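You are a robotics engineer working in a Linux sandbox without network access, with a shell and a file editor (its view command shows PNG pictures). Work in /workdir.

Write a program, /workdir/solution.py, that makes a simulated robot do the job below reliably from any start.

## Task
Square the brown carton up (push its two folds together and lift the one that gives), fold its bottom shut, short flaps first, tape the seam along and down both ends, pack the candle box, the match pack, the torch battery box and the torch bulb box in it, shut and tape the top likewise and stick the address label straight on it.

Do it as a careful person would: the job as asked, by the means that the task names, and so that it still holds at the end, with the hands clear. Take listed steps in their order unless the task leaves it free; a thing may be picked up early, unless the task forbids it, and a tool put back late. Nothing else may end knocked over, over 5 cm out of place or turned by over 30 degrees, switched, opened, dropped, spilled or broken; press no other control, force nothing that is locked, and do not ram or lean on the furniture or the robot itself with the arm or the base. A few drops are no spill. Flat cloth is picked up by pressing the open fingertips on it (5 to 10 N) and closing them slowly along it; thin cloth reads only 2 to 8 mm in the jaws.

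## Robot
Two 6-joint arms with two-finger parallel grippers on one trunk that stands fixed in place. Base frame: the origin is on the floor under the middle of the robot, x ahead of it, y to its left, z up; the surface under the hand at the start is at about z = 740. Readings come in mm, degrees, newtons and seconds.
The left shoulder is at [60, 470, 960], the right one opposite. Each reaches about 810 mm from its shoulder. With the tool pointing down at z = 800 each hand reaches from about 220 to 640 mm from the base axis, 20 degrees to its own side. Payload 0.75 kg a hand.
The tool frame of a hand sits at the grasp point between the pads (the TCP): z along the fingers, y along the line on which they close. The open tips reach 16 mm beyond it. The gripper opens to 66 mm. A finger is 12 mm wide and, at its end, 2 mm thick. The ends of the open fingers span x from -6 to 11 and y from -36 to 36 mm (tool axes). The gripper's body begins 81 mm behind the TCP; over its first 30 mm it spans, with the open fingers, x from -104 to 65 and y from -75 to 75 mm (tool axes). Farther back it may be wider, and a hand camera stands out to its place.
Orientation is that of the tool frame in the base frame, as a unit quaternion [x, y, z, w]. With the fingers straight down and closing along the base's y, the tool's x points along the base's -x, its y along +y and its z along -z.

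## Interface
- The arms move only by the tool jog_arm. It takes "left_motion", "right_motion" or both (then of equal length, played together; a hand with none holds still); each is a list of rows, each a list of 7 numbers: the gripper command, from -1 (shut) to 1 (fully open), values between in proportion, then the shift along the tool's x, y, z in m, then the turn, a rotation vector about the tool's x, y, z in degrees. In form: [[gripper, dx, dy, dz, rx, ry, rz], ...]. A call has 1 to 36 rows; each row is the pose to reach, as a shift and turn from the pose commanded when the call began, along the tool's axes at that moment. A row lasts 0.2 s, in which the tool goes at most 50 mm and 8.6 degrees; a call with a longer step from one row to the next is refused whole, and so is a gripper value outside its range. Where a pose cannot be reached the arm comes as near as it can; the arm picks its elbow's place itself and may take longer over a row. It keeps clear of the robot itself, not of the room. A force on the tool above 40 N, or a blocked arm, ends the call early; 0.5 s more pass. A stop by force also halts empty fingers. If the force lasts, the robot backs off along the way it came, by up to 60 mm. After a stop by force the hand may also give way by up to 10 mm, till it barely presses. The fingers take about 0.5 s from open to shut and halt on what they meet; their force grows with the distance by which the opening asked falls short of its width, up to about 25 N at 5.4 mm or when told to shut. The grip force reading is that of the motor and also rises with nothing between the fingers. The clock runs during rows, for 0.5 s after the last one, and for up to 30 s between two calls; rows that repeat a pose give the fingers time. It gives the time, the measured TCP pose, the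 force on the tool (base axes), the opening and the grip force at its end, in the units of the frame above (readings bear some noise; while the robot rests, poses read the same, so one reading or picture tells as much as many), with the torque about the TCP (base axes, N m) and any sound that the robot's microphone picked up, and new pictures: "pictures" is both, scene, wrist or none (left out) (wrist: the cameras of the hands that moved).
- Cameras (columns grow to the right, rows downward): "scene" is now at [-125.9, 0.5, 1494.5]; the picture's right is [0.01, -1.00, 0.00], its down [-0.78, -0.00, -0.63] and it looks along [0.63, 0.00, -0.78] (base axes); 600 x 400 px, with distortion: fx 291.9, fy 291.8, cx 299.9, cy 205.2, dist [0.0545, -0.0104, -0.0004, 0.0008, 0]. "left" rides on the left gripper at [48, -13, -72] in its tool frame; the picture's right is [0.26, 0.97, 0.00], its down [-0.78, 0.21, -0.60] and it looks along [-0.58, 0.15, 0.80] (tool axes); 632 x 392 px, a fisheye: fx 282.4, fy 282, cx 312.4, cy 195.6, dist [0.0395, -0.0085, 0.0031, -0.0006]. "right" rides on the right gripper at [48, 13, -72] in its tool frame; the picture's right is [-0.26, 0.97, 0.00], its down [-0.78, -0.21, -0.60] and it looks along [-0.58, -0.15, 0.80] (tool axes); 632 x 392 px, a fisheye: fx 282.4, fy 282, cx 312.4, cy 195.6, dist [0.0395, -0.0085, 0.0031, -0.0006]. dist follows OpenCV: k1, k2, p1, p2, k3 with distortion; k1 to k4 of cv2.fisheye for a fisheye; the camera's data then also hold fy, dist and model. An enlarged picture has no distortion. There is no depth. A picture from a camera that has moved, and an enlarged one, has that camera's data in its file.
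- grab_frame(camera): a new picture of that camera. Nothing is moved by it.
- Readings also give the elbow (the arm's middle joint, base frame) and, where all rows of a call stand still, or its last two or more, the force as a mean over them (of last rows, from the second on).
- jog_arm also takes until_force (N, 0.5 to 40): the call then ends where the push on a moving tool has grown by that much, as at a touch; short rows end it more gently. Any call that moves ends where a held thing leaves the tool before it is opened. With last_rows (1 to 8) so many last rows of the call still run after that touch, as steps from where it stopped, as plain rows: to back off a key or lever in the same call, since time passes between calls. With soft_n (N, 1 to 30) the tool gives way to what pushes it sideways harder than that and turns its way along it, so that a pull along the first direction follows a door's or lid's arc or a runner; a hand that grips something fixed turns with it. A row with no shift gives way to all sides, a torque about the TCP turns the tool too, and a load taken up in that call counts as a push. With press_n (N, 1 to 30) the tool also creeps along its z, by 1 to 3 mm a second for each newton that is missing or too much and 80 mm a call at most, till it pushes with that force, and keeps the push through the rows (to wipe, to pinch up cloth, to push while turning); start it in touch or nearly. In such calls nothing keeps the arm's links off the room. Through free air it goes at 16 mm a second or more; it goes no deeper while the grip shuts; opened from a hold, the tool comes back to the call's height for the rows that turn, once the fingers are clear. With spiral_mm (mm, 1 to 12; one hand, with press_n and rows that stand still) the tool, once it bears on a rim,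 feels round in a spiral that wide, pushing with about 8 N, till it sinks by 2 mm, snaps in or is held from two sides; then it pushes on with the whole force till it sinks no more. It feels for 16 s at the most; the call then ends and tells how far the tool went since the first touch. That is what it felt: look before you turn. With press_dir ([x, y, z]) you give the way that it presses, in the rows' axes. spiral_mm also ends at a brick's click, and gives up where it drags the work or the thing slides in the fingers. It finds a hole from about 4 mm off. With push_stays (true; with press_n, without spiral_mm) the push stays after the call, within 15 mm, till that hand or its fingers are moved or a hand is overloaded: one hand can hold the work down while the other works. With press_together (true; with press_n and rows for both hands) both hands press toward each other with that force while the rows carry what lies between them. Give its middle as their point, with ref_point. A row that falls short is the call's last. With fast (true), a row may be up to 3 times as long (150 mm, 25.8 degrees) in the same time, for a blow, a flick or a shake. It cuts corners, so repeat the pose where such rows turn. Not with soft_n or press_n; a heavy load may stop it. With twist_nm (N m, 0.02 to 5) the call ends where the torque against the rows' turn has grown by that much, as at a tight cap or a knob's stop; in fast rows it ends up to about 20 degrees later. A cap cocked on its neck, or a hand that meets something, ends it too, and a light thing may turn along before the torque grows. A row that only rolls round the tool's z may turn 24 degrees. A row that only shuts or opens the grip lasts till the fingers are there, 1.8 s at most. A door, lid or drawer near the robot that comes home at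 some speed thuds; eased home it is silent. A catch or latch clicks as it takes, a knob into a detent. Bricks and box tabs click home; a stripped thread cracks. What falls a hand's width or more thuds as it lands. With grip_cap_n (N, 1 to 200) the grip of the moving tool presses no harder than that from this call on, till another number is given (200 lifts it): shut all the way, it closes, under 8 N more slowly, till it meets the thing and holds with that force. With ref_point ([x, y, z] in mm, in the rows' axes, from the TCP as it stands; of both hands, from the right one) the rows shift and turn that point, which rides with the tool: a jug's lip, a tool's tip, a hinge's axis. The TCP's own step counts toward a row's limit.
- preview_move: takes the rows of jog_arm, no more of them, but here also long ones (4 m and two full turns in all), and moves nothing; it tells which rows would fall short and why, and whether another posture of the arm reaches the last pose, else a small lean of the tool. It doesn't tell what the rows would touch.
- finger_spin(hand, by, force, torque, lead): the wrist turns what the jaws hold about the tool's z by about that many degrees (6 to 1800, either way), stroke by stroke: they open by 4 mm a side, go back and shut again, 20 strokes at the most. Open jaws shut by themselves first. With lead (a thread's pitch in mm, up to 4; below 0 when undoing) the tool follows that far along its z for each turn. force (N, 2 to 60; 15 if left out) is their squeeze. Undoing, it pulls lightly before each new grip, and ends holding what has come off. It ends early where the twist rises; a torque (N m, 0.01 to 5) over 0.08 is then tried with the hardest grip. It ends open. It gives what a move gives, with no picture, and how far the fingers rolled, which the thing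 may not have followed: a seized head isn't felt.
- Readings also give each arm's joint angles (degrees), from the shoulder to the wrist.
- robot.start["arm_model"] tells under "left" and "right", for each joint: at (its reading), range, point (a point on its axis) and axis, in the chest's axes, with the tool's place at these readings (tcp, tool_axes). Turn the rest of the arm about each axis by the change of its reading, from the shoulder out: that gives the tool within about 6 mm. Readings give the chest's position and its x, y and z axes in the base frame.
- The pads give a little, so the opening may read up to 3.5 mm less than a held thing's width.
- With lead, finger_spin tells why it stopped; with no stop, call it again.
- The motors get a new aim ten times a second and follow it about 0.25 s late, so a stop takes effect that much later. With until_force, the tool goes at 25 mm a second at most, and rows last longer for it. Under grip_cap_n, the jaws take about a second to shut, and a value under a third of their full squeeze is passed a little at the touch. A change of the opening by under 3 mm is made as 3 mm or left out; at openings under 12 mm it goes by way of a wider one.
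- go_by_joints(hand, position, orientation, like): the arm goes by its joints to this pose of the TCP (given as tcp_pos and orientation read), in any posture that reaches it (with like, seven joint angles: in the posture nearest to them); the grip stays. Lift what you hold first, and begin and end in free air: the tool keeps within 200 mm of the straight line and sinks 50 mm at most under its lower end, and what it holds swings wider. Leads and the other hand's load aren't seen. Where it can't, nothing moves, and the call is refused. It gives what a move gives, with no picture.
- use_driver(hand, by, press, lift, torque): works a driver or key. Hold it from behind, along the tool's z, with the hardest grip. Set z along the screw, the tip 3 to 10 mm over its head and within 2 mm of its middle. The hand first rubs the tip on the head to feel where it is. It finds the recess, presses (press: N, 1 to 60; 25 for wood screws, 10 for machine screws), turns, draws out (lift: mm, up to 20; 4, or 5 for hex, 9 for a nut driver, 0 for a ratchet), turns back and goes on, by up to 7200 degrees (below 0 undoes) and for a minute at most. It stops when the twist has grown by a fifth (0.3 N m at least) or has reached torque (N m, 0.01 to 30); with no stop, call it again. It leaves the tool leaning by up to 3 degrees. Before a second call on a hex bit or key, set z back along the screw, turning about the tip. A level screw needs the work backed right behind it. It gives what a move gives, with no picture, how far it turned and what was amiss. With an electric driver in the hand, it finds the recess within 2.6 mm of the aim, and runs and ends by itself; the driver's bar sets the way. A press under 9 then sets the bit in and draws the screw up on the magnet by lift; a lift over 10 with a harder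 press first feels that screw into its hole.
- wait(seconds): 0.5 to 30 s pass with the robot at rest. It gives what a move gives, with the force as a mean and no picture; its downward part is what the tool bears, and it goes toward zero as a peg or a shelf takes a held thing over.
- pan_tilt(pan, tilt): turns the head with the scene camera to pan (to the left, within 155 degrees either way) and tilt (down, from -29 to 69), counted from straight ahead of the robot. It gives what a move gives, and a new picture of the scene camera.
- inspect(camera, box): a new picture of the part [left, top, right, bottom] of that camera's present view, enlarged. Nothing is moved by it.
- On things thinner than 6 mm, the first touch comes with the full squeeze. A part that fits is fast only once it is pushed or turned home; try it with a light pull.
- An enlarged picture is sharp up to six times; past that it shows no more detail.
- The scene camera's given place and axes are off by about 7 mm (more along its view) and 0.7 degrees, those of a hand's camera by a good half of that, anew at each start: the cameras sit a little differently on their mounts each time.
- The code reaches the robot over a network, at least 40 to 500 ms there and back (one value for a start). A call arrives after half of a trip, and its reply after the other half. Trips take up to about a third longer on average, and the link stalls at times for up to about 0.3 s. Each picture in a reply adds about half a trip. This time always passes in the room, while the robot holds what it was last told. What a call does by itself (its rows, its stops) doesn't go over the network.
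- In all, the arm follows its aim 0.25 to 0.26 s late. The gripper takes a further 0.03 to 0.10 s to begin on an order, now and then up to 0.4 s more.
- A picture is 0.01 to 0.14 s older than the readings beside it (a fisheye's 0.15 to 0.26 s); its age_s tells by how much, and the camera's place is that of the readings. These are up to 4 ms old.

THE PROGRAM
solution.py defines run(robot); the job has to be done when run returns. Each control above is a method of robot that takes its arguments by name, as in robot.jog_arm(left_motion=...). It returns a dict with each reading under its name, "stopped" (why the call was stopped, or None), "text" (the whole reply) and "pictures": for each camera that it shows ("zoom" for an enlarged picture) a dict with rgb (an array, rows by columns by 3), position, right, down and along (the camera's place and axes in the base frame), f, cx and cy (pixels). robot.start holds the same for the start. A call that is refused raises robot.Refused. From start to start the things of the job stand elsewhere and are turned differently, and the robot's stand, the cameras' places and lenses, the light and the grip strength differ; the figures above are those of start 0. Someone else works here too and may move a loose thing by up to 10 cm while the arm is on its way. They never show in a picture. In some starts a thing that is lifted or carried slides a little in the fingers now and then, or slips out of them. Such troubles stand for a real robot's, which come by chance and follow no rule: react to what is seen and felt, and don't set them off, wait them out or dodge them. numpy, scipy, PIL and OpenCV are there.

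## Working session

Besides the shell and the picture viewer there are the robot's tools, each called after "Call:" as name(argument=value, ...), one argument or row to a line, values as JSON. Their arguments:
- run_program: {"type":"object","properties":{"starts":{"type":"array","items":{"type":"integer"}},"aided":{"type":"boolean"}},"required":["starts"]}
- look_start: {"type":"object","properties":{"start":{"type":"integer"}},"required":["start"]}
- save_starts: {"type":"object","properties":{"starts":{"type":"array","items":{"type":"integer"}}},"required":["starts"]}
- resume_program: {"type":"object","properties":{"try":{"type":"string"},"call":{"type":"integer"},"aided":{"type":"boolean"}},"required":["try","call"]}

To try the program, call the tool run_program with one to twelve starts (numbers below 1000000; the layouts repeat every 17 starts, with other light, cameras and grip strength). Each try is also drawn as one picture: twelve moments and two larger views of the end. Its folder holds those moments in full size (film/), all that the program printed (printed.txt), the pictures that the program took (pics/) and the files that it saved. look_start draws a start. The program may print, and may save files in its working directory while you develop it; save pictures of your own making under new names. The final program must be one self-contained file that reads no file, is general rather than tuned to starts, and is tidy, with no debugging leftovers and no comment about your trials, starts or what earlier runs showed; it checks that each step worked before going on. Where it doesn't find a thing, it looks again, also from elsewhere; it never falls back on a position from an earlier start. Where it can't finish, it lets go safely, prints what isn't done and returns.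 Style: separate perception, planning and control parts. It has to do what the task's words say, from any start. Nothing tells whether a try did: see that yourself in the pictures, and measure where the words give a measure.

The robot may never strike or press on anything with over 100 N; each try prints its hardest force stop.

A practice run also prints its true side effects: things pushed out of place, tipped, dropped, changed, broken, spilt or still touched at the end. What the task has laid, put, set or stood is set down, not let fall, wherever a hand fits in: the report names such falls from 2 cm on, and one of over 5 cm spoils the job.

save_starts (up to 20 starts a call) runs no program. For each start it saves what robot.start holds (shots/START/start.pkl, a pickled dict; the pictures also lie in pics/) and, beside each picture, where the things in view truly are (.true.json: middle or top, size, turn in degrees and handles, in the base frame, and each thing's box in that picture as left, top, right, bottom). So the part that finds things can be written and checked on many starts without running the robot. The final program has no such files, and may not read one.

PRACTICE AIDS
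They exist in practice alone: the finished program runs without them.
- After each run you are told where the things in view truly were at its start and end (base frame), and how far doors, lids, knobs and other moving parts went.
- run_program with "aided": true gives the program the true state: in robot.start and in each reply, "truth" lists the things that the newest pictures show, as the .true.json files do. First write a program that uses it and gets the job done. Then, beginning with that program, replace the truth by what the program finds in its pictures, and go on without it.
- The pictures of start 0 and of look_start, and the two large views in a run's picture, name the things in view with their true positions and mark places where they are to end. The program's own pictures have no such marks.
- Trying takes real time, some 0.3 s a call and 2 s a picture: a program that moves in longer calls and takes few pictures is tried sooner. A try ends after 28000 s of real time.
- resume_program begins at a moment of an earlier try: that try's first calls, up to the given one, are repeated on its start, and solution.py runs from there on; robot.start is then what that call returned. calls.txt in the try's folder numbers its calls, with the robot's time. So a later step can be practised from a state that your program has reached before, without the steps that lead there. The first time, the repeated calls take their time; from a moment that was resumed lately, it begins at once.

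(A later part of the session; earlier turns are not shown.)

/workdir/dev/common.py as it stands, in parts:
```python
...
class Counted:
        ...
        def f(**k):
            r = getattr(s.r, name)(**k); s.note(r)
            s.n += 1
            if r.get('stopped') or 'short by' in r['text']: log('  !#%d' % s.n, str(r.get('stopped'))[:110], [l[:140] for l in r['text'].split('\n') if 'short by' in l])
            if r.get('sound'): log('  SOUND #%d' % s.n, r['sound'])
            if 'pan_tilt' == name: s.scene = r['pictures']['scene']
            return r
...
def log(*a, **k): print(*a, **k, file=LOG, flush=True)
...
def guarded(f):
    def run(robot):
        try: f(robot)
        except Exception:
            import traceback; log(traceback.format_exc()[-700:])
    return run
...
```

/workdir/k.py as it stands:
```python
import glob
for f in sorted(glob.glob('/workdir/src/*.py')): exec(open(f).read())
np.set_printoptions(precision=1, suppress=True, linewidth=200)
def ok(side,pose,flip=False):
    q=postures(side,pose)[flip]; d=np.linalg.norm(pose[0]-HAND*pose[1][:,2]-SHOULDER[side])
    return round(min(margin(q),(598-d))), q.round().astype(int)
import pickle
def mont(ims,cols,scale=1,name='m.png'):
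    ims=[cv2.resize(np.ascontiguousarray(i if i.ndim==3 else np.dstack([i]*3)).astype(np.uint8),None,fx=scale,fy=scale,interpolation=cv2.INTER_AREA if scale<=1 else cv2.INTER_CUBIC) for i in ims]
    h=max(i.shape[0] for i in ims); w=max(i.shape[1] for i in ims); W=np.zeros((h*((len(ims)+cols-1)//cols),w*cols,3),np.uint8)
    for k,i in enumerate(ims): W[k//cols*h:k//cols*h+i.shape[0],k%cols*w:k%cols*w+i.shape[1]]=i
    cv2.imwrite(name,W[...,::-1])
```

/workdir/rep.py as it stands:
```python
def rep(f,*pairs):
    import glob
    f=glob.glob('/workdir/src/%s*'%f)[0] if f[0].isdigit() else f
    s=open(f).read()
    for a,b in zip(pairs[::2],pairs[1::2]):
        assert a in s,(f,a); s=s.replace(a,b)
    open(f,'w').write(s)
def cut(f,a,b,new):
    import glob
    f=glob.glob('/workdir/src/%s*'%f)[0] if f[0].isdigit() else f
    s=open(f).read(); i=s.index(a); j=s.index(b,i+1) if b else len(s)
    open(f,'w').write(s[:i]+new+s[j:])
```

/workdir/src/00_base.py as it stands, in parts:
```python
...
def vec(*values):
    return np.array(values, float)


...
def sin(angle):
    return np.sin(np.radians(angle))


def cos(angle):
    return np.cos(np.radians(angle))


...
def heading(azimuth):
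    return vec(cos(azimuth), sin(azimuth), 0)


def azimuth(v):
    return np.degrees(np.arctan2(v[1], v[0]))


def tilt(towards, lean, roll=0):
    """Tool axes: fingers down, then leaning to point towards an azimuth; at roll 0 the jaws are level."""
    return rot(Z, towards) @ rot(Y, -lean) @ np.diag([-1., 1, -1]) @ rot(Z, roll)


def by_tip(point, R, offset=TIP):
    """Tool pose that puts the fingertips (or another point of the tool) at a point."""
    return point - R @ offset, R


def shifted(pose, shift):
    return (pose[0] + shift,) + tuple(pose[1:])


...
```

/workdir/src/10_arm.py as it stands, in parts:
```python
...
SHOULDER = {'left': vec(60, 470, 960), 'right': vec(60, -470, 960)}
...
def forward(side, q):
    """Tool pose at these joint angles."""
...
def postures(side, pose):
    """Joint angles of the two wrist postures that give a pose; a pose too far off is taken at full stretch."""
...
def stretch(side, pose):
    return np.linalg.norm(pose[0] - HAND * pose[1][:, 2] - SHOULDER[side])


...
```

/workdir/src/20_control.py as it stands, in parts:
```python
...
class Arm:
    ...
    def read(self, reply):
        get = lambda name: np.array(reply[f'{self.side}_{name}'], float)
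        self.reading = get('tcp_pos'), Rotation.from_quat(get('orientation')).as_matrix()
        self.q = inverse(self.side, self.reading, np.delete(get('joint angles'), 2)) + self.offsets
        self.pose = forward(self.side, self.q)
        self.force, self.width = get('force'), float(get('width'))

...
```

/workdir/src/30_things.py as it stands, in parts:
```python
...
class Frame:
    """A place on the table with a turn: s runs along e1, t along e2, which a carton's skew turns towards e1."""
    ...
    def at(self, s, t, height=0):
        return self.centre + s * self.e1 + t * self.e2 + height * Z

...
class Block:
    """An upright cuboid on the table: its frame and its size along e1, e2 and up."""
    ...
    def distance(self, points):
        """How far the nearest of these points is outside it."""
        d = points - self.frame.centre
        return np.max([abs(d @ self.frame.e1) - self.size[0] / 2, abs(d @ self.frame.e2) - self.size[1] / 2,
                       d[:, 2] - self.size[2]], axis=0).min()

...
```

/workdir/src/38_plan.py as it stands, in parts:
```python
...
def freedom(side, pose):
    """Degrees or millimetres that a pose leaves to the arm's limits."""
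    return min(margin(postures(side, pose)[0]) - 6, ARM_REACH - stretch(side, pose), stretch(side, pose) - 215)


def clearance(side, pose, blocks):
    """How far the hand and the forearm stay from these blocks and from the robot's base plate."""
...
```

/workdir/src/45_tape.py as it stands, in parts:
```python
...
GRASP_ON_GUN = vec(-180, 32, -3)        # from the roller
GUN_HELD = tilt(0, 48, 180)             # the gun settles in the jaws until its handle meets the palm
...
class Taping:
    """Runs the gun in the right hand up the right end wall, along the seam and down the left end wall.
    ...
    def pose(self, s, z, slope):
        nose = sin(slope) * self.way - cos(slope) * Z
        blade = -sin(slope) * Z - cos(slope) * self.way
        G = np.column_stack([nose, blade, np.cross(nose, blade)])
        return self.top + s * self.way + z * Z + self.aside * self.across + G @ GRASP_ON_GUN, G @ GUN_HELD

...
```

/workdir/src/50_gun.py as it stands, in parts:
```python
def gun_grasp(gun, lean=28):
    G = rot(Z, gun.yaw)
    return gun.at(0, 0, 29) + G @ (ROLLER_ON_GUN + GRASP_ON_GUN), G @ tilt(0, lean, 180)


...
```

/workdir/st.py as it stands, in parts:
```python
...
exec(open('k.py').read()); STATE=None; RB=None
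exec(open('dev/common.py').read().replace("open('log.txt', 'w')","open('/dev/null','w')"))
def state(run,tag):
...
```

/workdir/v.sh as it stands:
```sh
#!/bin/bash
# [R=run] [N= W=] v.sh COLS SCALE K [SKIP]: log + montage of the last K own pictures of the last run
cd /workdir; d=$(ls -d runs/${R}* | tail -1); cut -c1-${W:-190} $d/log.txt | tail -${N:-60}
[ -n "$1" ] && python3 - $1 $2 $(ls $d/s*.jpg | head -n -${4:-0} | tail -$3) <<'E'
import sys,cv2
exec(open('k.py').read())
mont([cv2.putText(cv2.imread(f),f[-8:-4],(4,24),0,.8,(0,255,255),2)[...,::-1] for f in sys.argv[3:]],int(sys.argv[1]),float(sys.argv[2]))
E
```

```bash
cd /workdir && sed -n '/== fold_short/,$p' runs/099_start2/log.txt | cut -c1-190; sed -n '/== close_long/,$p' runs/099_start10/log.txt | cut -c1-150 | tail -22
```

```text
== fold_short_flaps @226
   #229 see carton (352,-225,-26,3,88,88,-3,-2) q0.89 0.01 | bbf=-1; btf=1; bw=92; carton (317,-298,871) y-26 t90; fbf=-1; lbf=95; lw=87; rbf=96; rw=87
#235 pinch l p(344,-129,986) e(-1,-1,-4) F(1,-3,3) w2.6
   #240 see carton (357,-186,-43,3,88,88,-5,-1) q0.94 0.02 | bbf=-1; btf=0; bw=92; carton (301,-245,871) y-43 t89; fbf=-1; lbf=94; lw=87; rbf=96; rw=87
   (-8,68,6) [('(-1,-1,-2)', -4), ('(1,3,-1)', -5)] carton (302,-245,872) y-43 t89 lbf=94 lw=87 rbf=96
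   (10,68,6) [('(1,0,0)', 6), ('(1,2,-1)', -4)] carton (303,-245,873) y-42 t90 fbf=8 lbf=94 lw=87 rbf=96
   (25,66,6) [('(1,0,-1)', 8), ('(4,10,0)', -4)] carton (317,-242,871) y-40 t89 fbf=15 lbf=94 lw=87 rbf=96
   (40,62,6) [('(-1,0,0)', 2), ('(3,11,-1)', -5)] bbf=2 carton (321,-241,872) y-39 t89 fbf=28 lbf=94 lw=87 rbf=96
   (55,58,6) [('(-1,0,2)', 7), ('(3,6,-2)', -1)] bbf=2 carton (316,-246,871) y-39 t89 fbf=47 ftf=4 lbf=90 lw=87 rbf=96
   (70,55,6) [('(-2,0,1)', 9), ('(3,1,0)', -1)] carton (314,-249,871) y-39 t89 fbf=67 ftf=6 lbf=89 lw=87 rbf=96
   (88,52,6) [('(-2,0,0)', 10), ('(2,-1,0)', 1)] carton (312,-252,871) y-39 t89 fbf=87 ftf=8 lbf=89 lw=88 rbf=96
      press 4 5.9 (340,-207,926) (-1,5,8) (-3,-1,17)
#260 lean 12 r p(331,-212,939) e(0,0,0) F(0,0,14) w0.0
   #263 see carton (369,-182,-39,7,88,88,90,6) q0.89 0.02 | bbf=0; btf=0; bw=91; carton (312,-251,870) y-39 t90; fbf=90; ftf=9; lbf=90; lw=88; rbf=96
   (-10,68,6) [('(4,16,-3)', -1)] carton (312,-251,870) y-39 t90 fbf=90 ftf=9 lbf=90 lw=88 rbf=96
   (10,68,6) [('(-2,-6,-2)', -2)] bbf=5 carton (312,-251,870) y-39 t90 fbf=90 ftf=9 lbf=90 lw=88 rbf=96
   (25,66,6) [('(2,0,1)', 1)] bbf=12 carton (311,-252,870) y-39 t90 fbf=90 ftf=10 lbf=90 lw=88 rbf=96
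   (40,62,6) [('(6,14,3)', 5)] bbf=14 carton (311,-252,870) y-39 t90 fbf=90 ftf=10 lbf=90 lw=88 rbf=96
   (55,58,6) [('(10,24,3)', 8)] bbf=17 carton (311,-252,870) y-39 t90 fbf=90 ftf=10 lbf=90 lw=88 rbf=96
   (70,55,6) [('(17,26,6)', 11)] bbf=20 btf=-3 carton (308,-256,869) y-39 t89 fbf=90 ftf=13 lbf=90 lw=87 rbf=96
   (88,52,6) [('(18,19,20)', 21)] bbf=27 btf=-7 carton (303,-262,867) y-39 t89 fbf=90 ftf=18 lbf=90 lw=87 rbf=96
      press 8 7.4 (398,-141,936) (43,17,27) (4,8,22)
#287 lean 5 l p(397,-125,939) e(6,7,-8) F(0,4,6) w0.0
#287 pressed l p(397,-125,939) e(6,7,-8) F(0,4,6) w0.0 | r p(329,-215,937) e(-2,-3,-3) F(-1,-3,14) w0.0
[ -3.1  58.  187.3] [ -7.4 -42.6 183.5]
   #288 see carton (354,-198,-39,4,88,88,90,90) q0.68 0.04 | bbf=43; btf=-7; bw=92; carton (303,-262,867) y-39 t89; fbf=90; ftf=18; lbf=90; lw=87; rbf=96
  !#289 stopped in row 15 (left hand): the arm was blocked (hand on something outside); the commanded pose is now the  []
play
    step(job); mark(step.__name__ + ('2' if not job.site.boxes and step.__name__ in ('fold_short_flaps', 'close_long_flaps', 'tape_seam') else ''), job)
    ~~~~^^^^^
  File "solution.py", line 1676, in close_long_flaps
    control.go({left: [(*by_tip(middle, rot(np.cross(across, Z), -8) @ R), .5)]}, speed=5, free=False, pause=3)
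    ~~~~~~~~~~^^^^^^^^^^^^^^^^^^^^^^^^^^^^^^^^^^^^^^^^^^^^^^^^^^^^^^^^^^^^^^^^^^^^^^^^^^^^^^^^^^^^^^^^^^^^^^^^^
  File "solution.py", line 325, in go
    raise Failed(f'a move was cut short: {cut}')
<run_path>.Failed: a move was cut short: stopped in row 15 (left hand): the arm was blocked (hand on something outside); the commanded pose is now the measured one

   roll -65 11 2 -> -85.3 11.0 y 2.5 (6,0,12) w 23.1
   roll -45 11 1 -> -63.6 11.2 y 1.9 (6,1,11) w 23.1
   roll -25 11 0 -> -42.3 11.9 y 3.3 (6,2,12) w 23.1
   #337 [] bbf=90; bw=90; carton (307,-253,871) y-42 t90; fbf=90; lbf=93; lw=89; gun (425,-240,1073) y134 t90; rbf=95; rw=89
   roll -25 12 -1 -> -38.7 12.1 y 2.4 (7,2,12) w 23.1
   roll -9 12 -2 -> -23.2 12.6 y 1.4 (7,2,11) w 23.1
  !#342 None ['right hand out of reach, approached as far as the arm can: row 2 (row 2: joint 4 at its end (1 is at the shoulder); short by 6.0 mm and
   roll 7 13 -3 -> -19.7 12.6 y 1.1 (6,2,11) w 23.1
^^^^^^^^^^^^^^^^^^^
  File "solution.py", line 2043, in play
    step(job); mark(step.__name__ + ('2' if not job.site.boxes and step.__name__ in ('fold_short_flaps', 'close_long_flaps', 'tape_seam') else ''), jo
    ~~~~^^^^^
  File "solution.py", line 1857, in tape_seam
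    taping.along_top(40, 0, -5)
    ~~~~~~~~~~~~~~~~^^^^^^^^^^^
  File "solution.py", line 1764, in along_top
    _, z = self.roll(start + (end - start) * k, self.level, slope, -Z, TOP_FORCE)
           ~~~~~~~~~^^^^^^^^^^^^^^^^^^^^^^^^^^^^^^^^^^^^^^^^^^^^^^^^^^^^^^^^^^^^^
  File "solution.py", line 1733, in roll
    raise Failed(f'the tape gun was stopped: {cut}')
<run_path>.Failed: the tape gun was stopped: out of reach
```

```bash
cd /workdir && python3 - <<'E'
from rep import *
rep('dev/common.py',"import traceback; log(traceback.format_exc()[-700:])","import traceback, sys; e = sys.exc_info(); log('FAIL', repr(e[1])[:200], '<', ' < '.join('%s:%d' % (f.name, f.lineno) for f in traceback.extract_tb(e[2])[::-1][:5]))")
E
sed -n '/== close_long/,$p' runs/099_start10/log.txt | cut -c1-110 | head -30; echo; sed -n '/== fold_short/,$p' runs/099_start11/log.txt | cut -c1-150 | head -90; grep -c . runs/099_start11/log.txt; grep "==" runs/099_start1[01]/log.txt
```

```text
== close_long_flaps @291
   #294 see tape gun (449,-587,-19) q0.69 0.03 | (446,-596,769) -19.0 t0
#300 gun r p(407,-589,765) e(0,2,-1) F(-1,3,5) w22.8
  !#301 None ['right hand out of reach, approached as far as the arm can: row 2 (row 2: joint 6 at its end (1 
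#301 gun r p(401,-589,786) e(0,0,0) F(6,-3,-12) w21.8
   #302 see carton (365,-183,-43,0,88,88,90,90) q0.69 0.03 | bbf=90; bw=90; carton (306,-255,871) y-42 t90; fb
bbf=90; bw=90; carton (306,-255,871) y-42 t90; fbf=90; lbf=93; lw=89; gun (547,-390,1111) y123 t92; rbf=94; rw
#305 lean 18 l p(323,-163,936) e(-1,2,0) F(0,1,20) w49.2
   roll -138 -62 40 -> -134.5 -55.6 y 2.5 (-9,0,-5) w 22.1
   roll -138 -58 40 -> -133.6 -53.8 y 1.7 (7,-3,-11) w 22.1
   roll -138 -44 40 -> -132.7 -39.8 y 1.3 (8,-2,-11) w 22.1
   roll -138 -30 40 -> -132.0 -26.6 y 0.1 (8,-3,-10) w 22.1
   roll -138 -16 40 -> -131.9 -10.9 y 0.6 (6,-4,-9) w 22.1
   roll -138 -7 40 -> -131.9 -1.0 y 0.5 (7,-3,-11) w 22.1
   roll -138 -4 40 -> -131.7 0.7 y 0.4 (7,-4,-9) w 22.1
   roll -138 -1 40 -> -132.0 3.5 y 0.4 (8,-3,-12) w 22.1
   roll -138 2 40 -> -129.6 11.6 y 0.3 (9,-2,-5) w 22.1
   roll -138 5 40 -> -119.0 18.2 y 1.8 (3,-1,-8) w 22.1
   roll -114 15 40 -> -116.3 13.9 y -8.2 (15,-2,-1) w 21.8
   roll -112 14 30 -> -116.1 12.0 y -7.8 (14,-2,3) w 21.8
   roll -112 12 18 -> -120.3 9.0 y -7.0 (10,0,7) w 22.4
   roll -112 9 6 -> -125.0 9.2 y -5.6 (8,0,10) w 23.1
   #331 [] bbf=90; bw=90; carton (307,-254,871) y-42 t90; fbf=90; lbf=93; lw=89; gun (492,-314,1065) y135 t90;
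   roll -105 9 5 -> -124.6 10.0 y -5.2 (6,-1,12) w 23.1
   roll -85 10 4 -> -106.5 10.6 y -1.1 (8,-1,13) w 23.1
   roll -65 11 2 -> -85.3 11.0 y 2.5 (6,0,12) w 23.1
   roll -45 11 1 -> -63.6 11.2 y 1.9 (6,1,11) w 23.1
   roll -25 11 0 -> -42.3 11.9 y 3.3 (6,2,12) w 23.1
   #337 [] bbf=90; bw=90; carton (307,-253,871) y-42 t90; fbf=90; lbf=93; lw=89; gun (425,-240,1073) y134 t90;
   roll -25 12 -1 -> -38.7 12.1 y 2.4 (7,2,12) w 23.1

== fold_short_flaps @340
   #343 see carton (347,-196,-35,2,88,88,-2,-2) q0.95 0.03 | bbf=-1; btf=1; bw=92; carton (306,-262,871) y-35 t90; fbf=-1; lbf=93; lw=87; rbf=94; rw=8
#347 pinch l p(354,-99,990) e(-1,0,0) F(-2,6,2) w2.5
   #352 see carton (355,-189,-42,2,88,88,-2,-1) q0.95 0.03 | bbf=0; btf=0; bw=92; carton (305,-248,872) y-43 t90; fbf=-1; lbf=89; lw=87; rbf=94; rw=87
   (-7,68,6) [('(2,-1,-3)', -3), ('(1,2,0)', 0)] carton (305,-248,872) y-43 t90 lbf=89 lw=87 rbf=94
   (10,68,6) [('(0,0,-1)', 4), ('(0,-2,1)', 0)] carton (302,-249,874) y-43 t91 fbf=8 lbf=89 lw=87 rbf=94
   (25,66,6) [('(1,1,0)', 6), ('(3,5,0)', 4)] bbf=2 carton (312,-247,874) y-42 t91 fbf=15 lbf=89 lw=87 rbf=94
   (40,62,6) [('(0,-1,0)', 1), ('(3,9,0)', 2)] bbf=4 btf=3 carton (316,-244,875) y-42 t91 fbf=25 lbf=89 lw=87 rbf=94
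   (55,58,6) [('(0,0,3)', 5), ('(3,9,0)', -1)] bbf=2 btf=6 carton (318,-244,871) y-41 t90 fbf=38 lbf=88 lw=87 rbf=94
   (70,55,6) [('(0,2,2)', 10), ('(1,2,0)', 0)] bbf=2 carton (314,-249,871) y-41 t90 fbf=59 ftf=4 lbf=88 lw=88 rbf=94
   (88,52,6) [('(-1,0,0)', 9), ('(-1,-3,1)', -2)] carton (309,-254,871) y-41 t89 fbf=82 ftf=8 lbf=89 lw=88 rbf=94
      press 7 6.9 (340,-211,921) (3,4,11) (-2,-4,19)
#375 lean 12 r p(331,-217,934) e(-1,0,0) F(0,-3,13) w0.0
   #378 see carton (363,-186,-40,4,88,88,90,6) q0.88 0.03 | bbf=1; btf=1; bw=91; carton (310,-252,871) y-41 t90; fbf=90; ftf=7; lbf=90; lw=88; rbf=94
   (-10,68,6) [('(3,12,-3)', -2)] carton (310,-252,871) y-41 t90 fbf=90 ftf=7 lbf=90 lw=88 rbf=94
   (10,68,6) [('(-2,-4,-2)', -2)] bbf=5 carton (310,-252,871) y-41 t90 fbf=90 ftf=7 lbf=90 lw=88 rbf=94
   (25,66,6) [('(1,0,1)', 1)] bbf=14 carton (310,-253,871) y-41 t90 fbf=90 ftf=7 lbf=90 lw=88 rbf=94
   (40,62,6) [('(4,6,6)', 5)] bbf=23 carton (310,-253,871) y-41 t90 fbf=90 ftf=7 lbf=90 lw=88 rbf=94
   (55,58,6) [('(2,6,3)', 9)] bbf=38 carton (310,-253,871) y-41 t90 fbf=90 ftf=7 lbf=90 lw=88 rbf=94
   (70,55,6) [('(-1,-1,-2)', 9)] bbf=68 carton (310,-253,871) y-41 t90 fbf=90 ftf=7 lbf=90 lw=88 rbf=94
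   (88,52,6) [('(-6,-12,-4)', 8)] bbf=89 carton (310,-253,871) y-41 t90 fbf=90 ftf=7 lbf=90 lw=88 rbf=94
      press 4 6.3 (345,-152,923) (-3,-2,7) (0,1,11)
#398 lean 5 l p(337,-144,935) e(-2,-2,0) F(1,-3,8) w0.0
#398 pressed l p(337,-144,935) e(-2,-2,0) F(1,-3,8) w0.0 | r p(330,-218,934) e(-1,-1,0) F(0,-2,14) w0.0
[-36.2   9.3 183.3] [ -1.4 -36.2 180.6]
   #399 see carton (360,-187,-37,5,88,88,90,90) q0.77 0.03 | bbf=90; btf=0; bw=91; carton (310,-253,871) y-41 t90; fbf=90; ftf=7; lbf=91; lw=88; rbf=9
      press 3 6.8 (329,-163,924) (-2,-2,8) (0,4,11)
#406 lean 14 l p(321,-152,935) e(-2,1,0) F(0,0,15) w49.6
#406 hold l p(321,-152,935) e(-2,1,0) F(0,0,15) w49.6
[-41.5  -3.2 183.3]
   #409 see carton (362,-185,-41,1,88,88,90,90) q0.79 0.03 | bbf=90; btf=2; bw=91; carton (311,-251,871) y-41 t90; fbf=90; lbf=91; lw=88; rbf=94; rw=8
== close_long_flaps @409
   #411 see tape gun (450,-579,12) q0.71 0.05 | (462,-585,769) 13.0 t0
#416 gun r p(419,-605,766) e(2,1,0) F(-4,3,3) w21.7
#417 gun r p(414,-610,1031) e(-3,-4,-5) F(2,-1,-11) w21.7
   #418 see carton (362,-185,-42,0,88,88,90,90) q0.84 0.03 | bbf=90; bw=91; carton (311,-251,871) y-41 t90; fbf=90; lbf=91; lw=88; gun (457,-587,1032)
bbf=90; bw=91; carton (311,-251,871) y-41 t90; fbf=90; lbf=91; lw=88; gun (555,-372,1109) y-166 t75; rbf=94; rw=88
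#421 lean 18 l p(321,-151,935) e(-2,2,0) F(0,0,20) w49.6
   roll -131 -62 40 -> -126.0 -56.4 y 0.6 (-9,-1,-6) w 22.0
   roll -131 -58 40 -> -125.1 -55.0 y 0.1 (6,-2,-10) w 22.0
   roll -131 -44 40 -> -125.2 -39.7 y 1.3 (8,-3,-10) w 22.0
   roll -131 -30 40 -> -125.2 -25.4 y 1.1 (7,-4,-10) w 22.0
   roll -131 -16 40 -> -124.2 -11.3 y -0.2 (7,-4,-11) w 22.0
   roll -131 -7 40 -> -124.3 -2.6 y -0.1 (7,-4,-10) w 22.0
   roll -131 -4 40 -> -108.4 11.9 y 4.3 (4,0,-7) w 22.0
   roll -103 9 40 -> -104.5 7.8 y -7.8 (15,-2,-1) w 22.0
   roll -101 8 30 -> -104.0 5.2 y -6.4 (14,-1,2) w 21.7
   roll -101 5 18 -> -106.4 2.0 y -6.5 (11,1,4) w 22.0
   roll -101 2 6 -> -110.1 0.1 y -5.4 (10,2,6) w 22.0
   #444 [] bbf=90; btf=2; bw=91; carton (310,-251,871) y-41 t90; fbf=90; lbf=91; lw=88; gun (484,-310,1065) y-153 t70; rbf=94
   roll -93 0 5 -> -103.2 -5.0 y -4.9 (9,3,6) w 22.0
   roll -76 -5 4 -> -97.6 -7.5 y -3.0 (12,2,7) w 21.7
   roll -59 -7 2 -> -89.1 -9.1 y -0.9 (11,0,7) w 21.7
   roll -42 -9 1 -> -73.3 -11.6 y -0.4 (13,1,6) w 22.0
   roll -25 -12 0 -> -48.4 -15.8 y -0.2 (10,2,5) w 22.3
   #450 [] bbf=90; btf=-1; bw=91; carton (306,-255,870) y-41 t90; fbf=90; lbf=91; lw=88; gun (427,-254,1064) y-121 t56; rbf=94
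   roll -15 -16 -1 -> -18.9 -27.4 y 0.7 (9,6,0) w 21.7
   roll 3 -27 -2 -> 1.1 -37.6 y -1.4 (7,5,-1) w 21.7
   roll 22 -38 -4 -> 22.0 -47.1 y 0.3 (8,5,-1) w 21.7
   roll 40 -47 -5 -> 43.7 -56.4 y 0.6 (4,4,0) w 21.7
      press 5 6.6 (399,-150,934) (-3,-2,5) (-2,6,10)
#467 lean 16 l p(397,-134,932) e(-2,2,-9) F(-3,4,17) w0.0
   roll 62 -56 -7 -> 67.3 -63.8 y -0.4 (-1,-2,2) w 21.7
   roll 81 -64 -8 -> 88.1 -73.2 y -1.8 (-1,-3,1) w 21.7
   roll 100 -73 -10 -> 104.2 -83.6 y -2.7 (-3,-10,-3) w 21.7
   #471 [] bbf=90; btf=1; bw=92; carton (311,-211,871) y-45 t90; fbf=53; ftf=0; lbf=90; lw=87; gun (296,-145,1003) y-126 t45
~~~^^^^^^^^^^^^^^^^^^^^^^^^^^^^^^^^^^^^^^^^^^^^^^^^^^^^^^^^^^^^^^^^^^^^^^^^^^^^^^^^^^^^^^^^^^^^^^^^^^^^^^^^^^^^^^^^^^^^^^^^^^^^^^^^^^^^^^^^^^^^^^^^^^^
  File "solution.py", line 2043, in play
    step(job); mark(step.__name__ + ('2' if not job.site.boxes and step.__name__ in ('fold_short_flaps', 'close_long_flaps', 'tape_seam') else ''), jo
    ~~~~^^^^^
  File "solution.py", line 1860, in tape_seam
    taping.down_left_wall(); peek(taping.top, 60)
    ~~~~~~~~~~~~~~~~~~~~~^^
  File "solution.py", line 1778, in down_left_wall
    raise Failed('the roller did not meet the left wall')
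<run_path>.Failed: the roller did not meet the left wall

189
runs/099_start10/log.txt:== surveyed @62
runs/099_start10/log.txt:== clear_work_place @86
runs/099_start10/log.txt:== square_up @149
runs/099_start10/log.txt:== stand_up @158
runs/099_start10/log.txt:== lock_tube @166
runs/099_start10/log.txt:== fold_short_flaps @224
runs/099_start10/log.txt:== close_long_flaps @291
runs/099_start11/log.txt:== surveyed @57
runs/099_start11/log.txt:== clear_work_place @100
runs/099_start11/log.txt:== square_up @267
runs/099_start11/log.txt:== stand_up @276
runs/099_start11/log.txt:== lock_tube @284
runs/099_start11/log.txt:== fold_short_flaps @340
runs/099_start11/log.txt:== close_long_flaps @409
```

```bash
cd /workdir && R=099_start11 N=1 ./v.sh 3 0.85 6; ls runs/099_start11/pics | tail -5
```

```text
489_zoom.png
495_zoom.json
495_zoom.png
517_zoom.json
517_zoom.png
```

View /workdir/m.png

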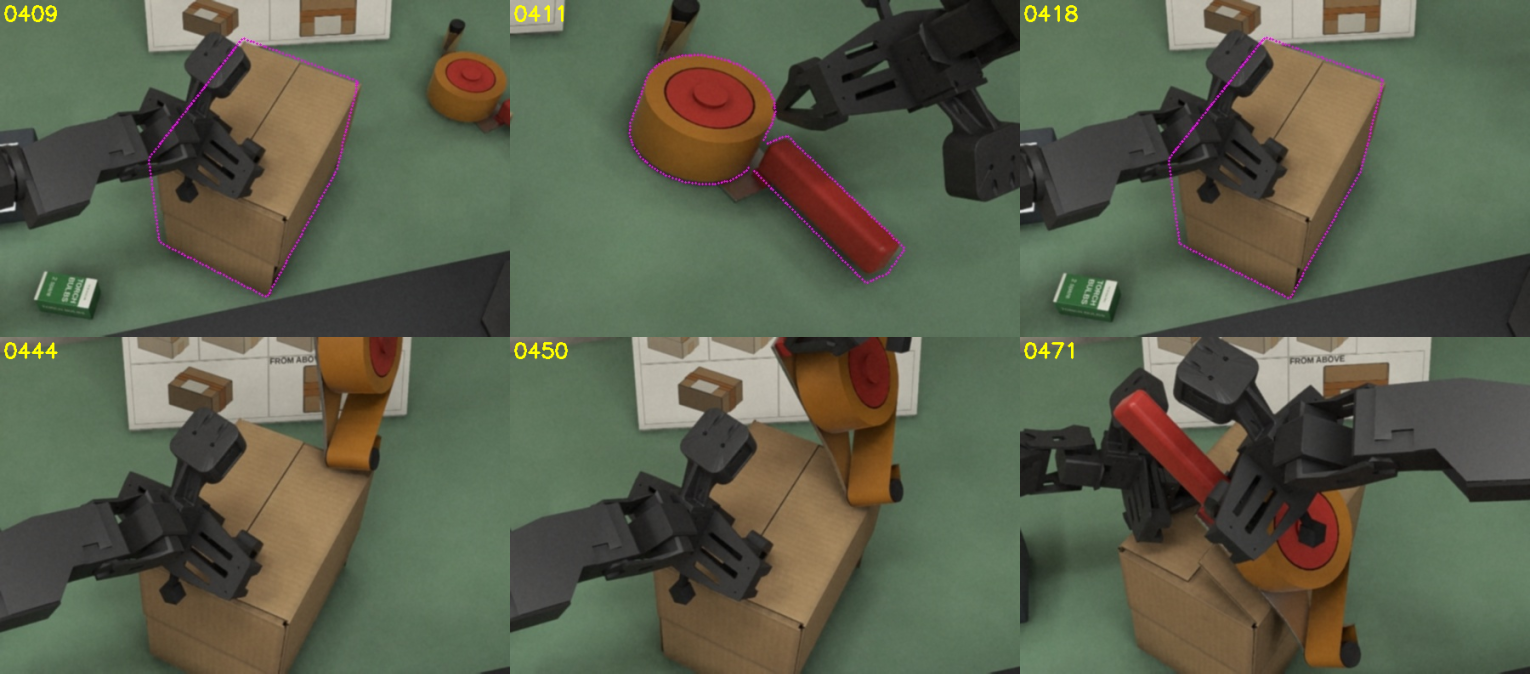

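```bash
cd /workdir && sed -n '/== clear_work/,/== stand_up/p' runs/099_start11/log.txt | grep -v "lean\|^\[" | cut -c1-125 | awk 'NR%1==0' | head -70; grep -h "see tape gun" runs/*/log.txt | awk '{print $10,$11}' | sort | uniq -c | sort -rn | head -12
```

```text
== clear_work_place @100
   #103 see carton (304,-217,-70,2,0) q0.94 0.01 | bw=178; carton (311,-217,742) y-70 t0; gun (462,-585,769) y13 t0
   #106 see carton (303,-212,-70,2,0) q1.00 0.00 | bw=178; carton (311,-217,742) y-70 t0; lw=2; gun (462,-585,769) y13 t0
      press 4 1.3 (373,-406,751) (0,-2,-1) (-3,-2,12)
  !#116 None ["left hand out of reach, approached as far as the arm can: row 1 (row 1: the arm would meet the robot's body; s
      press 0 8.0 (281,-156,776) (2,-5,8) (-2,7,1)
#119 dragged r p(364,-433,767) e(1,4,0) F(7,3,-1) w0.0 | l p(350,-159,797) e(-1,0,8) F(-7,12,4) w0.0
   #122 see carton (312,-238,-74,2,0) q0.91 0.01 | bw=178; carton (318,-237,742) y-75 t0; lw=2; gun (462,-585,769) y13 t0
   #125 see carton (311,-233,-74,2,0) q0.97 0.01 | bw=178; carton (318,-237,742) y-75 t0; lw=2; gun (462,-585,769) y13 t0
      press 5 2.4 (369,-432,751) (1,-2,1) (-2,1,14)
      press 6 6.4 (292,-172,756) (1,-6,7) (-2,6,7)
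#145 dragged r p(367,-436,769) e(2,2,2) F(3,4,10) w0.0 | l p(338,-160,764) e(-11,-3,-5) F(-8,11,9) w0.0
   #148 see carton (320,-239,-76,2,0) q0.97 0.01 | bw=178; carton (325,-239,742) y-76 t0; lw=2; gun (462,-585,769) y13 t0
   #151 see carton (318,-235,-76,2,0) q0.94 0.01 | bw=178; carton (325,-239,742) y-76 t0; lw=2; gun (462,-585,769) y13 t0
      press 5 0.8 (368,-434,751) (-1,-1,1) (-1,-1,12)
      press 7 6.1 (304,-171,756) (2,-5,9) (-1,9,9)
#172 dragged r p(365,-435,770) e(1,1,3) F(5,1,5) w0.0 | l p(340,-157,762) e(-10,-1,-7) F(-7,11,7) w0.0
   #175 see carton (325,-238,-78,1,0) q0.97 0.01 | bw=178; carton (330,-238,742) y-78 t0; lw=2; gun (462,-585,769) y13 t0
   #178 see carton (324,-236,-78,1,0) q0.94 0.01 | bw=178; carton (330,-238,742) y-78 t0; lw=2; gun (462,-585,769) y13 t0
      press 5 1.5 (366,-433,751) (-1,0,1) (-4,-2,16)
      press 6 6.3 (311,-168,756) (1,-3,8) (-3,9,7)
#198 dragged r p(364,-434,767) e(2,1,0) F(3,0,6) w0.0 | l p(346,-155,767) e(-3,0,-1) F(-6,9,9) w0.0
   #201 see carton (326,-238,-79,1,0) q0.96 0.01 | bw=178; carton (331,-238,742) y-79 t0; lw=2; gun (462,-585,769) y13 t0
   #204 see carton (325,-236,-78,1,0) q0.94 0.01 | bw=178; carton (331,-238,742) y-79 t0; lw=2; gun (462,-585,769) y13 t0
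      press 6 2.4 (365,-435,750) (-1,-1,2) (-6,-1,15)
      press 6 6.0 (314,-169,756) (2,-4,8) (-2,9,8)
#225 dragged r p(362,-436,768) e(-1,1,2) F(2,0,9) w0.0 | l p(334,-160,765) e(-16,-4,-3) F(-7,10,7) w0.0
   #228 see carton (343,-235,-84,1,0) q0.96 0.01 | bw=178; carton (350,-234,742) y-85 t0; lw=2; gun (462,-585,769) y13 t0
   #231 see carton (343,-235,-84,1,0) q0.98 0.01 | bw=178; carton (350,-234,742) y-85 t0; lw=2; gun (462,-585,769) y13 t0
      press 9 5.5 (329,-115,736) (0,-4,8) (-7,13,12)
down [ 329.5 -115.5  736.3] [ 375.2 -519.4  748.7]
#247 push l p(331,-106,749) e(0,0,0) F(-7,12,10) w0.0 | r p(373,-478,778) e(1,-10,1) F(8,-8,-6) w66.0
#248 more l p(331,-105,749) e(0,0,0) F(-8,15,12) w0.0 | r p(374,-476,806) e(4,-22,1) F(7,-13,-6) w66.0
   #249 see carton (342,-232,-83,8,1) q0.92 0.01 | bw=171; carton (350,-231,745) y-85 t1; lw=8; gun (462,-585,769) y13 t0
#250 more l p(331,-105,749) e(1,0,0) F(-7,15,14) w0.0 | r p(374,-473,809) e(5,-26,2) F(9,-17,-2) w66.0
   #251 see carton (343,-232,-83,13,-1) q0.92 0.01 | bw=166; carton (350,-231,742) y-85 t0; lw=13; gun (462,-585,769) y13 t0
#252 arc 74 l p(332,-105,749) e(1,0,0) F(-6,11,11) w0.0 | r p(365,-371,929) e(3,-3,2) F(8,-2,0) w66.0
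   #253 [] bw=106; carton (351,-232,742) y-85 t0; lw=74
#254 arc 88 l p(332,-105,749) e(1,0,0) F(-7,13,9) w0.0 | r p(365,-332,934) e(0,0,0) F(-1,-8,13) w65.4
   #255 [] bw=91; carton (352,-232,743) y-84 t0; lw=88; rw=88
#259 arc 113 l p(312,67,944) e(-1,4,-3) F(6,-8,-2) w0.0 | r p(357,-264,922) e(0,0,0) F(2,2,13) w64.5
   #260 [] bw=66; carton (353,-232,742) y-84 t0; ftf=0; lw=113; rw=113
#261 arc 133 r p(356,-223,889) e(5,-7,4) F(-7,-9,19) w64.8
   #262 [] bw=45; carton (356,-239,742) y-84 t0; ftf=0; lw=135; rw=135
   #267 see carton (346,-238,-83,84,0) q0.98 0.01 | bw=97; carton (353,-238,742) y-83 t0; gun (462,-585,769) y13 t0; rw=82
== square_up @267
   #269 see carton (346,-238,-83,84,0) q0.98 0.01 | bw=97; carton (353,-238,742) y-83 t0; lw=82; rw=82
#272 pinch r p(252,-258,914) e(2,0,-2) F(0,-4,2) w3.1
#273 stood r p(412,-133,971) e(2,-2,-1) F(-8,-8,1) w2.5
   #276 see carton (355,-190,-44,10,-1,1,-1,0) q0.95 0.06 | bbf=0; bw=99; carton (296,-240,871) y-44 t90; fbf=0; lw=80; rw=80
== stand_up @276
      4 -6.0 t0
      2 13.0 t0
      2 -19.0 t0
      1 -8.0 t0
      1 -5.0 t0
      1  
```

```bash
cd /workdir && cat > t22.py <<'E'
exec(open('k.py').read())
for c in ((355,-235,-87),(358,-238,-102),(400,-270,-80)):
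    b=Frame(c,c[2]); print(c,[(s,t,l,round(freedom('left',by_tip(b.at(s,t,8),tilt(azimuth(b.at(s,t)-SHOULDER['left']),l))))) for s,t in((-75,0),(-100,0),(-100,-35)) for l in (35,45,55)])
class C: right=None
for h in (184,105):
    T=Taping(C,Frame((355,-190),-43).at(0,0,h),-heading(-43))
    print([ok('right',T.pose(*x))[1].tolist() for x in ((-190,50,10),(-150,-62,40),(0,12,0),(140,-60,-63))])
for g in ((442,-627,-6),(446,-596,-19),(462,-585,13),(454,-713,5),(450,-570,-25),(520,-650,-20),(410,-580,0)):
    G=Frame(g,g[2]); print(g,[[ok('right',shifted(gun_grasp(G,l),Z*z))[1][3:].tolist() for z in (0,80,270)] for l in (28,42)], round(stretch('right',gun_grasp(G,42))), round(clearance('right',gun_grasp(G,42),[])))
E
python3 t22.py
```

```text
(355, -235, -87) [(-75, 0, 35, 0), (-75, 0, 45, 4), (-75, 0, 55, -11), (-100, 0, 35, 6), (-100, 0, 45, 9), (-100, 0, 55, -11), (-100, -35, 35, 9), (-100, -35, 45, 11), (-100, -35, 55, -11)]
(358, -238, -102) [(-75, 0, 35, -4), (-75, 0, 45, 1), (-75, 0, 55, -11), (-100, 0, 35, 2), (-100, 0, 45, 6), (-100, 0, 55, -11), (-100, -35, 35, 7), (-100, -35, 45, 10), (-100, -35, 55, -11)]
(400, -270, -80) [(-75, 0, 35, -29), (-75, 0, 45, -9), (-75, 0, 55, -5), (-100, 0, 35, -9), (-100, 0, 45, -1), (-100, 0, 55, 1), (-100, -35, 35, -4), (-100, -35, 45, 1), (-100, -35, 55, -11)]
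[[-1, 11, 70, 37, 77, -45], [-9, 32, 76, 56, 81, -54], [35, -15, 105, 10, 49, -16], [102, 33, 84, -68, 89, 48]]
[[-1, 10, 86, 40, 65, -55], [-9, 38, 81, 58, 75, -64], [35, -13, 118, 14, 34, -20], [102, 41, 86, -69, 85, 57]]
(442, -627, -6) [[[92, 12, 64], [39, 20, 118], [15, 55, 147]], [[136, 30, 15], [105, 21, 50], [31, 41, 131]]] 265 68
(446, -596, -19) [[[169, 6, 9], [6, 11, 172], [1, 52, 177]], [[176, 31, 1], [171, 12, 7], [4, 33, 175]]] 239 72
(462, -585, 13) [[[70, 20, 71], [43, 28, 101], [22, 61, 129]], [[108, 32, 28], [83, 30, 58], [40, 51, 112]]] 297 95
(454, -713, 5) [[[53, 27, 83], [38, 36, 100], [24, 65, 122]], [[88, 34, 45], [70, 36, 67], [41, 57, 106]]] 359 83
(450, -570, -25) [[[-137, 8, -33], [-26, 13, -144], [-7, 53, -165]], [[-162, 32, -5], [-140, 15, -28], [-16, 35, -156]]] 235 80
(520, -650, -20) [[[23, 6, 153], [7, 19, 169], [3, 53, 174]], [[169, 19, 7], [140, 6, 36], [7, 33, 170]]] 326 147
(410, -580, 0) [[[110, 15, 42], [46, 19, 108], [17, 57, 143]], [[137, 35, 9], [106, 24, 44], [34, 45, 127]]] 224 39
```

```bash
cd /workdir
cat > t22.py <<'E'
exec(open('k.py').read())
for yaw in (-100,-87,-74):
    print(yaw,[[ '%d/%d'%(freedom('left',p),clearance('left',p,[])) for x in (325,355,385) for p in [by_tip(Frame((x,y),yaw).at(-124,0,0),tilt(yaw,38,-90))]] for y in (-190,-225,-250)])
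class C: right=None
GP=np.array([(0,0,w) for w in(-28,28)]+[(-103+54*cos(a),59+54*sin(a),w) for a in range(0,360,45) for w in(-28,28)]+[(-295,32,0)])+vec(8,0,0)
def gunpts(pose): return pose[0]+(GP-GRASP_ON_GUN)@GUN_HELD@pose[1].T
for h in (184,105):
  W=Frame((355,-190),-43); T=Taping(C,W.at(0,0,h),-heading(-43)); qh=postures('right',T.pose(-190,234-h,10))[0]
  for g in ((442,-627,-6),(446,-596,-15),(446,-596,-25),(462,-585,13),(454,-713,5),(450,-570,-25),(520,-650,-15),(410,-580,0),(450,-600,25)):
    G=Frame(g,g[2]); q0=postures('right',shifted(gun_grasp(G,42),Z*50))[0]
    qm=np.r_[postures('right',shifted(gun_grasp(G,42),Z*280))[0][:3],q0[3:]+(qh-q0)[3:]*(.3,.3,.3)]
    o=[]
    for path in ([q0,qh],[q0,qm,qh]):
        P=[forward('right',a+(b-a)*k) for a,b in zip(path,path[1:]) for k in np.linspace(0,1,15)]; pts=np.vstack([gunpts(p) for p in P])
        o.append('z%d cart%d x%d y%d nose%s'%(pts[:,2].min()-740,Block(W,(240,170,h)).distance(pts),pts[:,0].max(),pts[:,1].min(),[int(np.degrees(np.arcsin((p[1]@GUN_HELD.T)[2,0]))) for p in P[::4]]))
    if h==184: print(g,q0.round(),*o)
E
python3 t22.py
```

```text
-100 [['10/124', '7/151', '3/149'], ['5/124', '1/140', '-3/138'], ['1/124', '-3/127', '-11/112']]
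-87 [['16/85', '14/115', '11/145'], ['12/85', '9/115', '6/134'], ['8/85', '5/115', '1/129']]
-74 [['19/37', '17/67', '15/97'], ['14/37', '12/67', '10/97'], ['11/37', '9/67', '6/97']]
(442, -627, -6) [-37.  15. 140. 120.  23.  34.] z31 cart39 x691 y-693 nose[-5, 3, -20, -59] z31 cart57 x659 y-693 nose[-5, 6, 12, 12, 3, -21, -48, -74]
(446, -596, -15) [-25.  12. 145. 160.  20.  11.] z31 cart44 x722 y-684 nose[-5, 12, -12, -56] z31 cart58 x671 y-684 nose[-5, 11, 23, 27, 18, -10, -42, -73]
(446, -596, -25) [ -17.   12.  146. -165.   20.   -8.] z31 cart68 x606 y-880 nose[-5, 10, -18, -67] z31 cart68 x606 y-896 nose[-5, 11, 23, 26, 16, -17, -52, -82]
(462, -585, 13) [-36.  18. 133.  93.  30.  46.] z31 cart33 x663 y-647 nose[-5, -3, -26, -61] z31 cart57 x663 y-692 nose[-5, 1, 3, 0, -7, -29, -52, -74]
(454, -713, 5) [-51.  25. 119.  77.  35.  59.] z31 cart62 x668 y-754 nose[-6, -7, -30, -62] z31 cart68 x646 y-817 nose[-6, -1, 0, -4, -12, -32, -54, -75]
(450, -570, -25) [ -11.   11.  147. -153.   21.  -15.] z31 cart68 x606 y-848 nose[-5, 7, -22, -68] z31 cart68 x606 y-859 nose[-5, 10, 20, 21, 11, -20, -54, -82]
(520, -650, -15) [-28.  22. 126. 135.  12.  35.] z31 cart46 x768 y-738 nose[-5, 7, -17, -58] z31 cart56 x739 y-738 nose[-5, 8, 16, 18, 11, -15, -45, -73]
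(410, -580, 0) [-36.  10. 149. 122.  27.  27.] z31 cart37 x656 y-630 nose[-6, 2, -20, -59] z31 cart55 x630 y-662 nose[-6, 6, 12, 11, 2, -22, -49, -74]
(450, -600, 25) [-42.  21. 126.  74.  40.  50.] z31 cart47 x627 y-685 nose[-6, -9, -31, -63] z31 cart66 x636 y-741 nose[-6, -2, -3, -8, -16, -35, -55, -75]
```

```bash
cd /workdir && ls runs/096_start7/s*.jpg runs/095_start7/s*.jpg | tail -8; grep -n "\[\]" runs/096_start7/log.txt | head -4 | cut -c1-60; python3 - <<'E'
exec(open('k.py').read())
f=sorted(glob.glob('runs/096_start7/s*.jpg'))[:3]+['runs/097_start7/s0828.jpg','runs/087_start7/s0375.jpg']
mont([cv2.imread(x)[...,::-1] for x in f[1:]],2,1)
E
```

```text
runs/095_start7/s0612.jpg
runs/095_start7/s0625.jpg
runs/095_start7/s0630.jpg
runs/095_start7/s0631.jpg
runs/096_start7/s0609.jpg
runs/096_start7/s0610.jpg
runs/096_start7/s0611.jpg
runs/096_start7/s0615.jpg
1:   #609 [] carton (412,-153,792) y-48 t90
2:   #610 [] carton (412,-153,792) y-48 t90
3:   #611 [] carton (412,-153,792) y-48 t90
```

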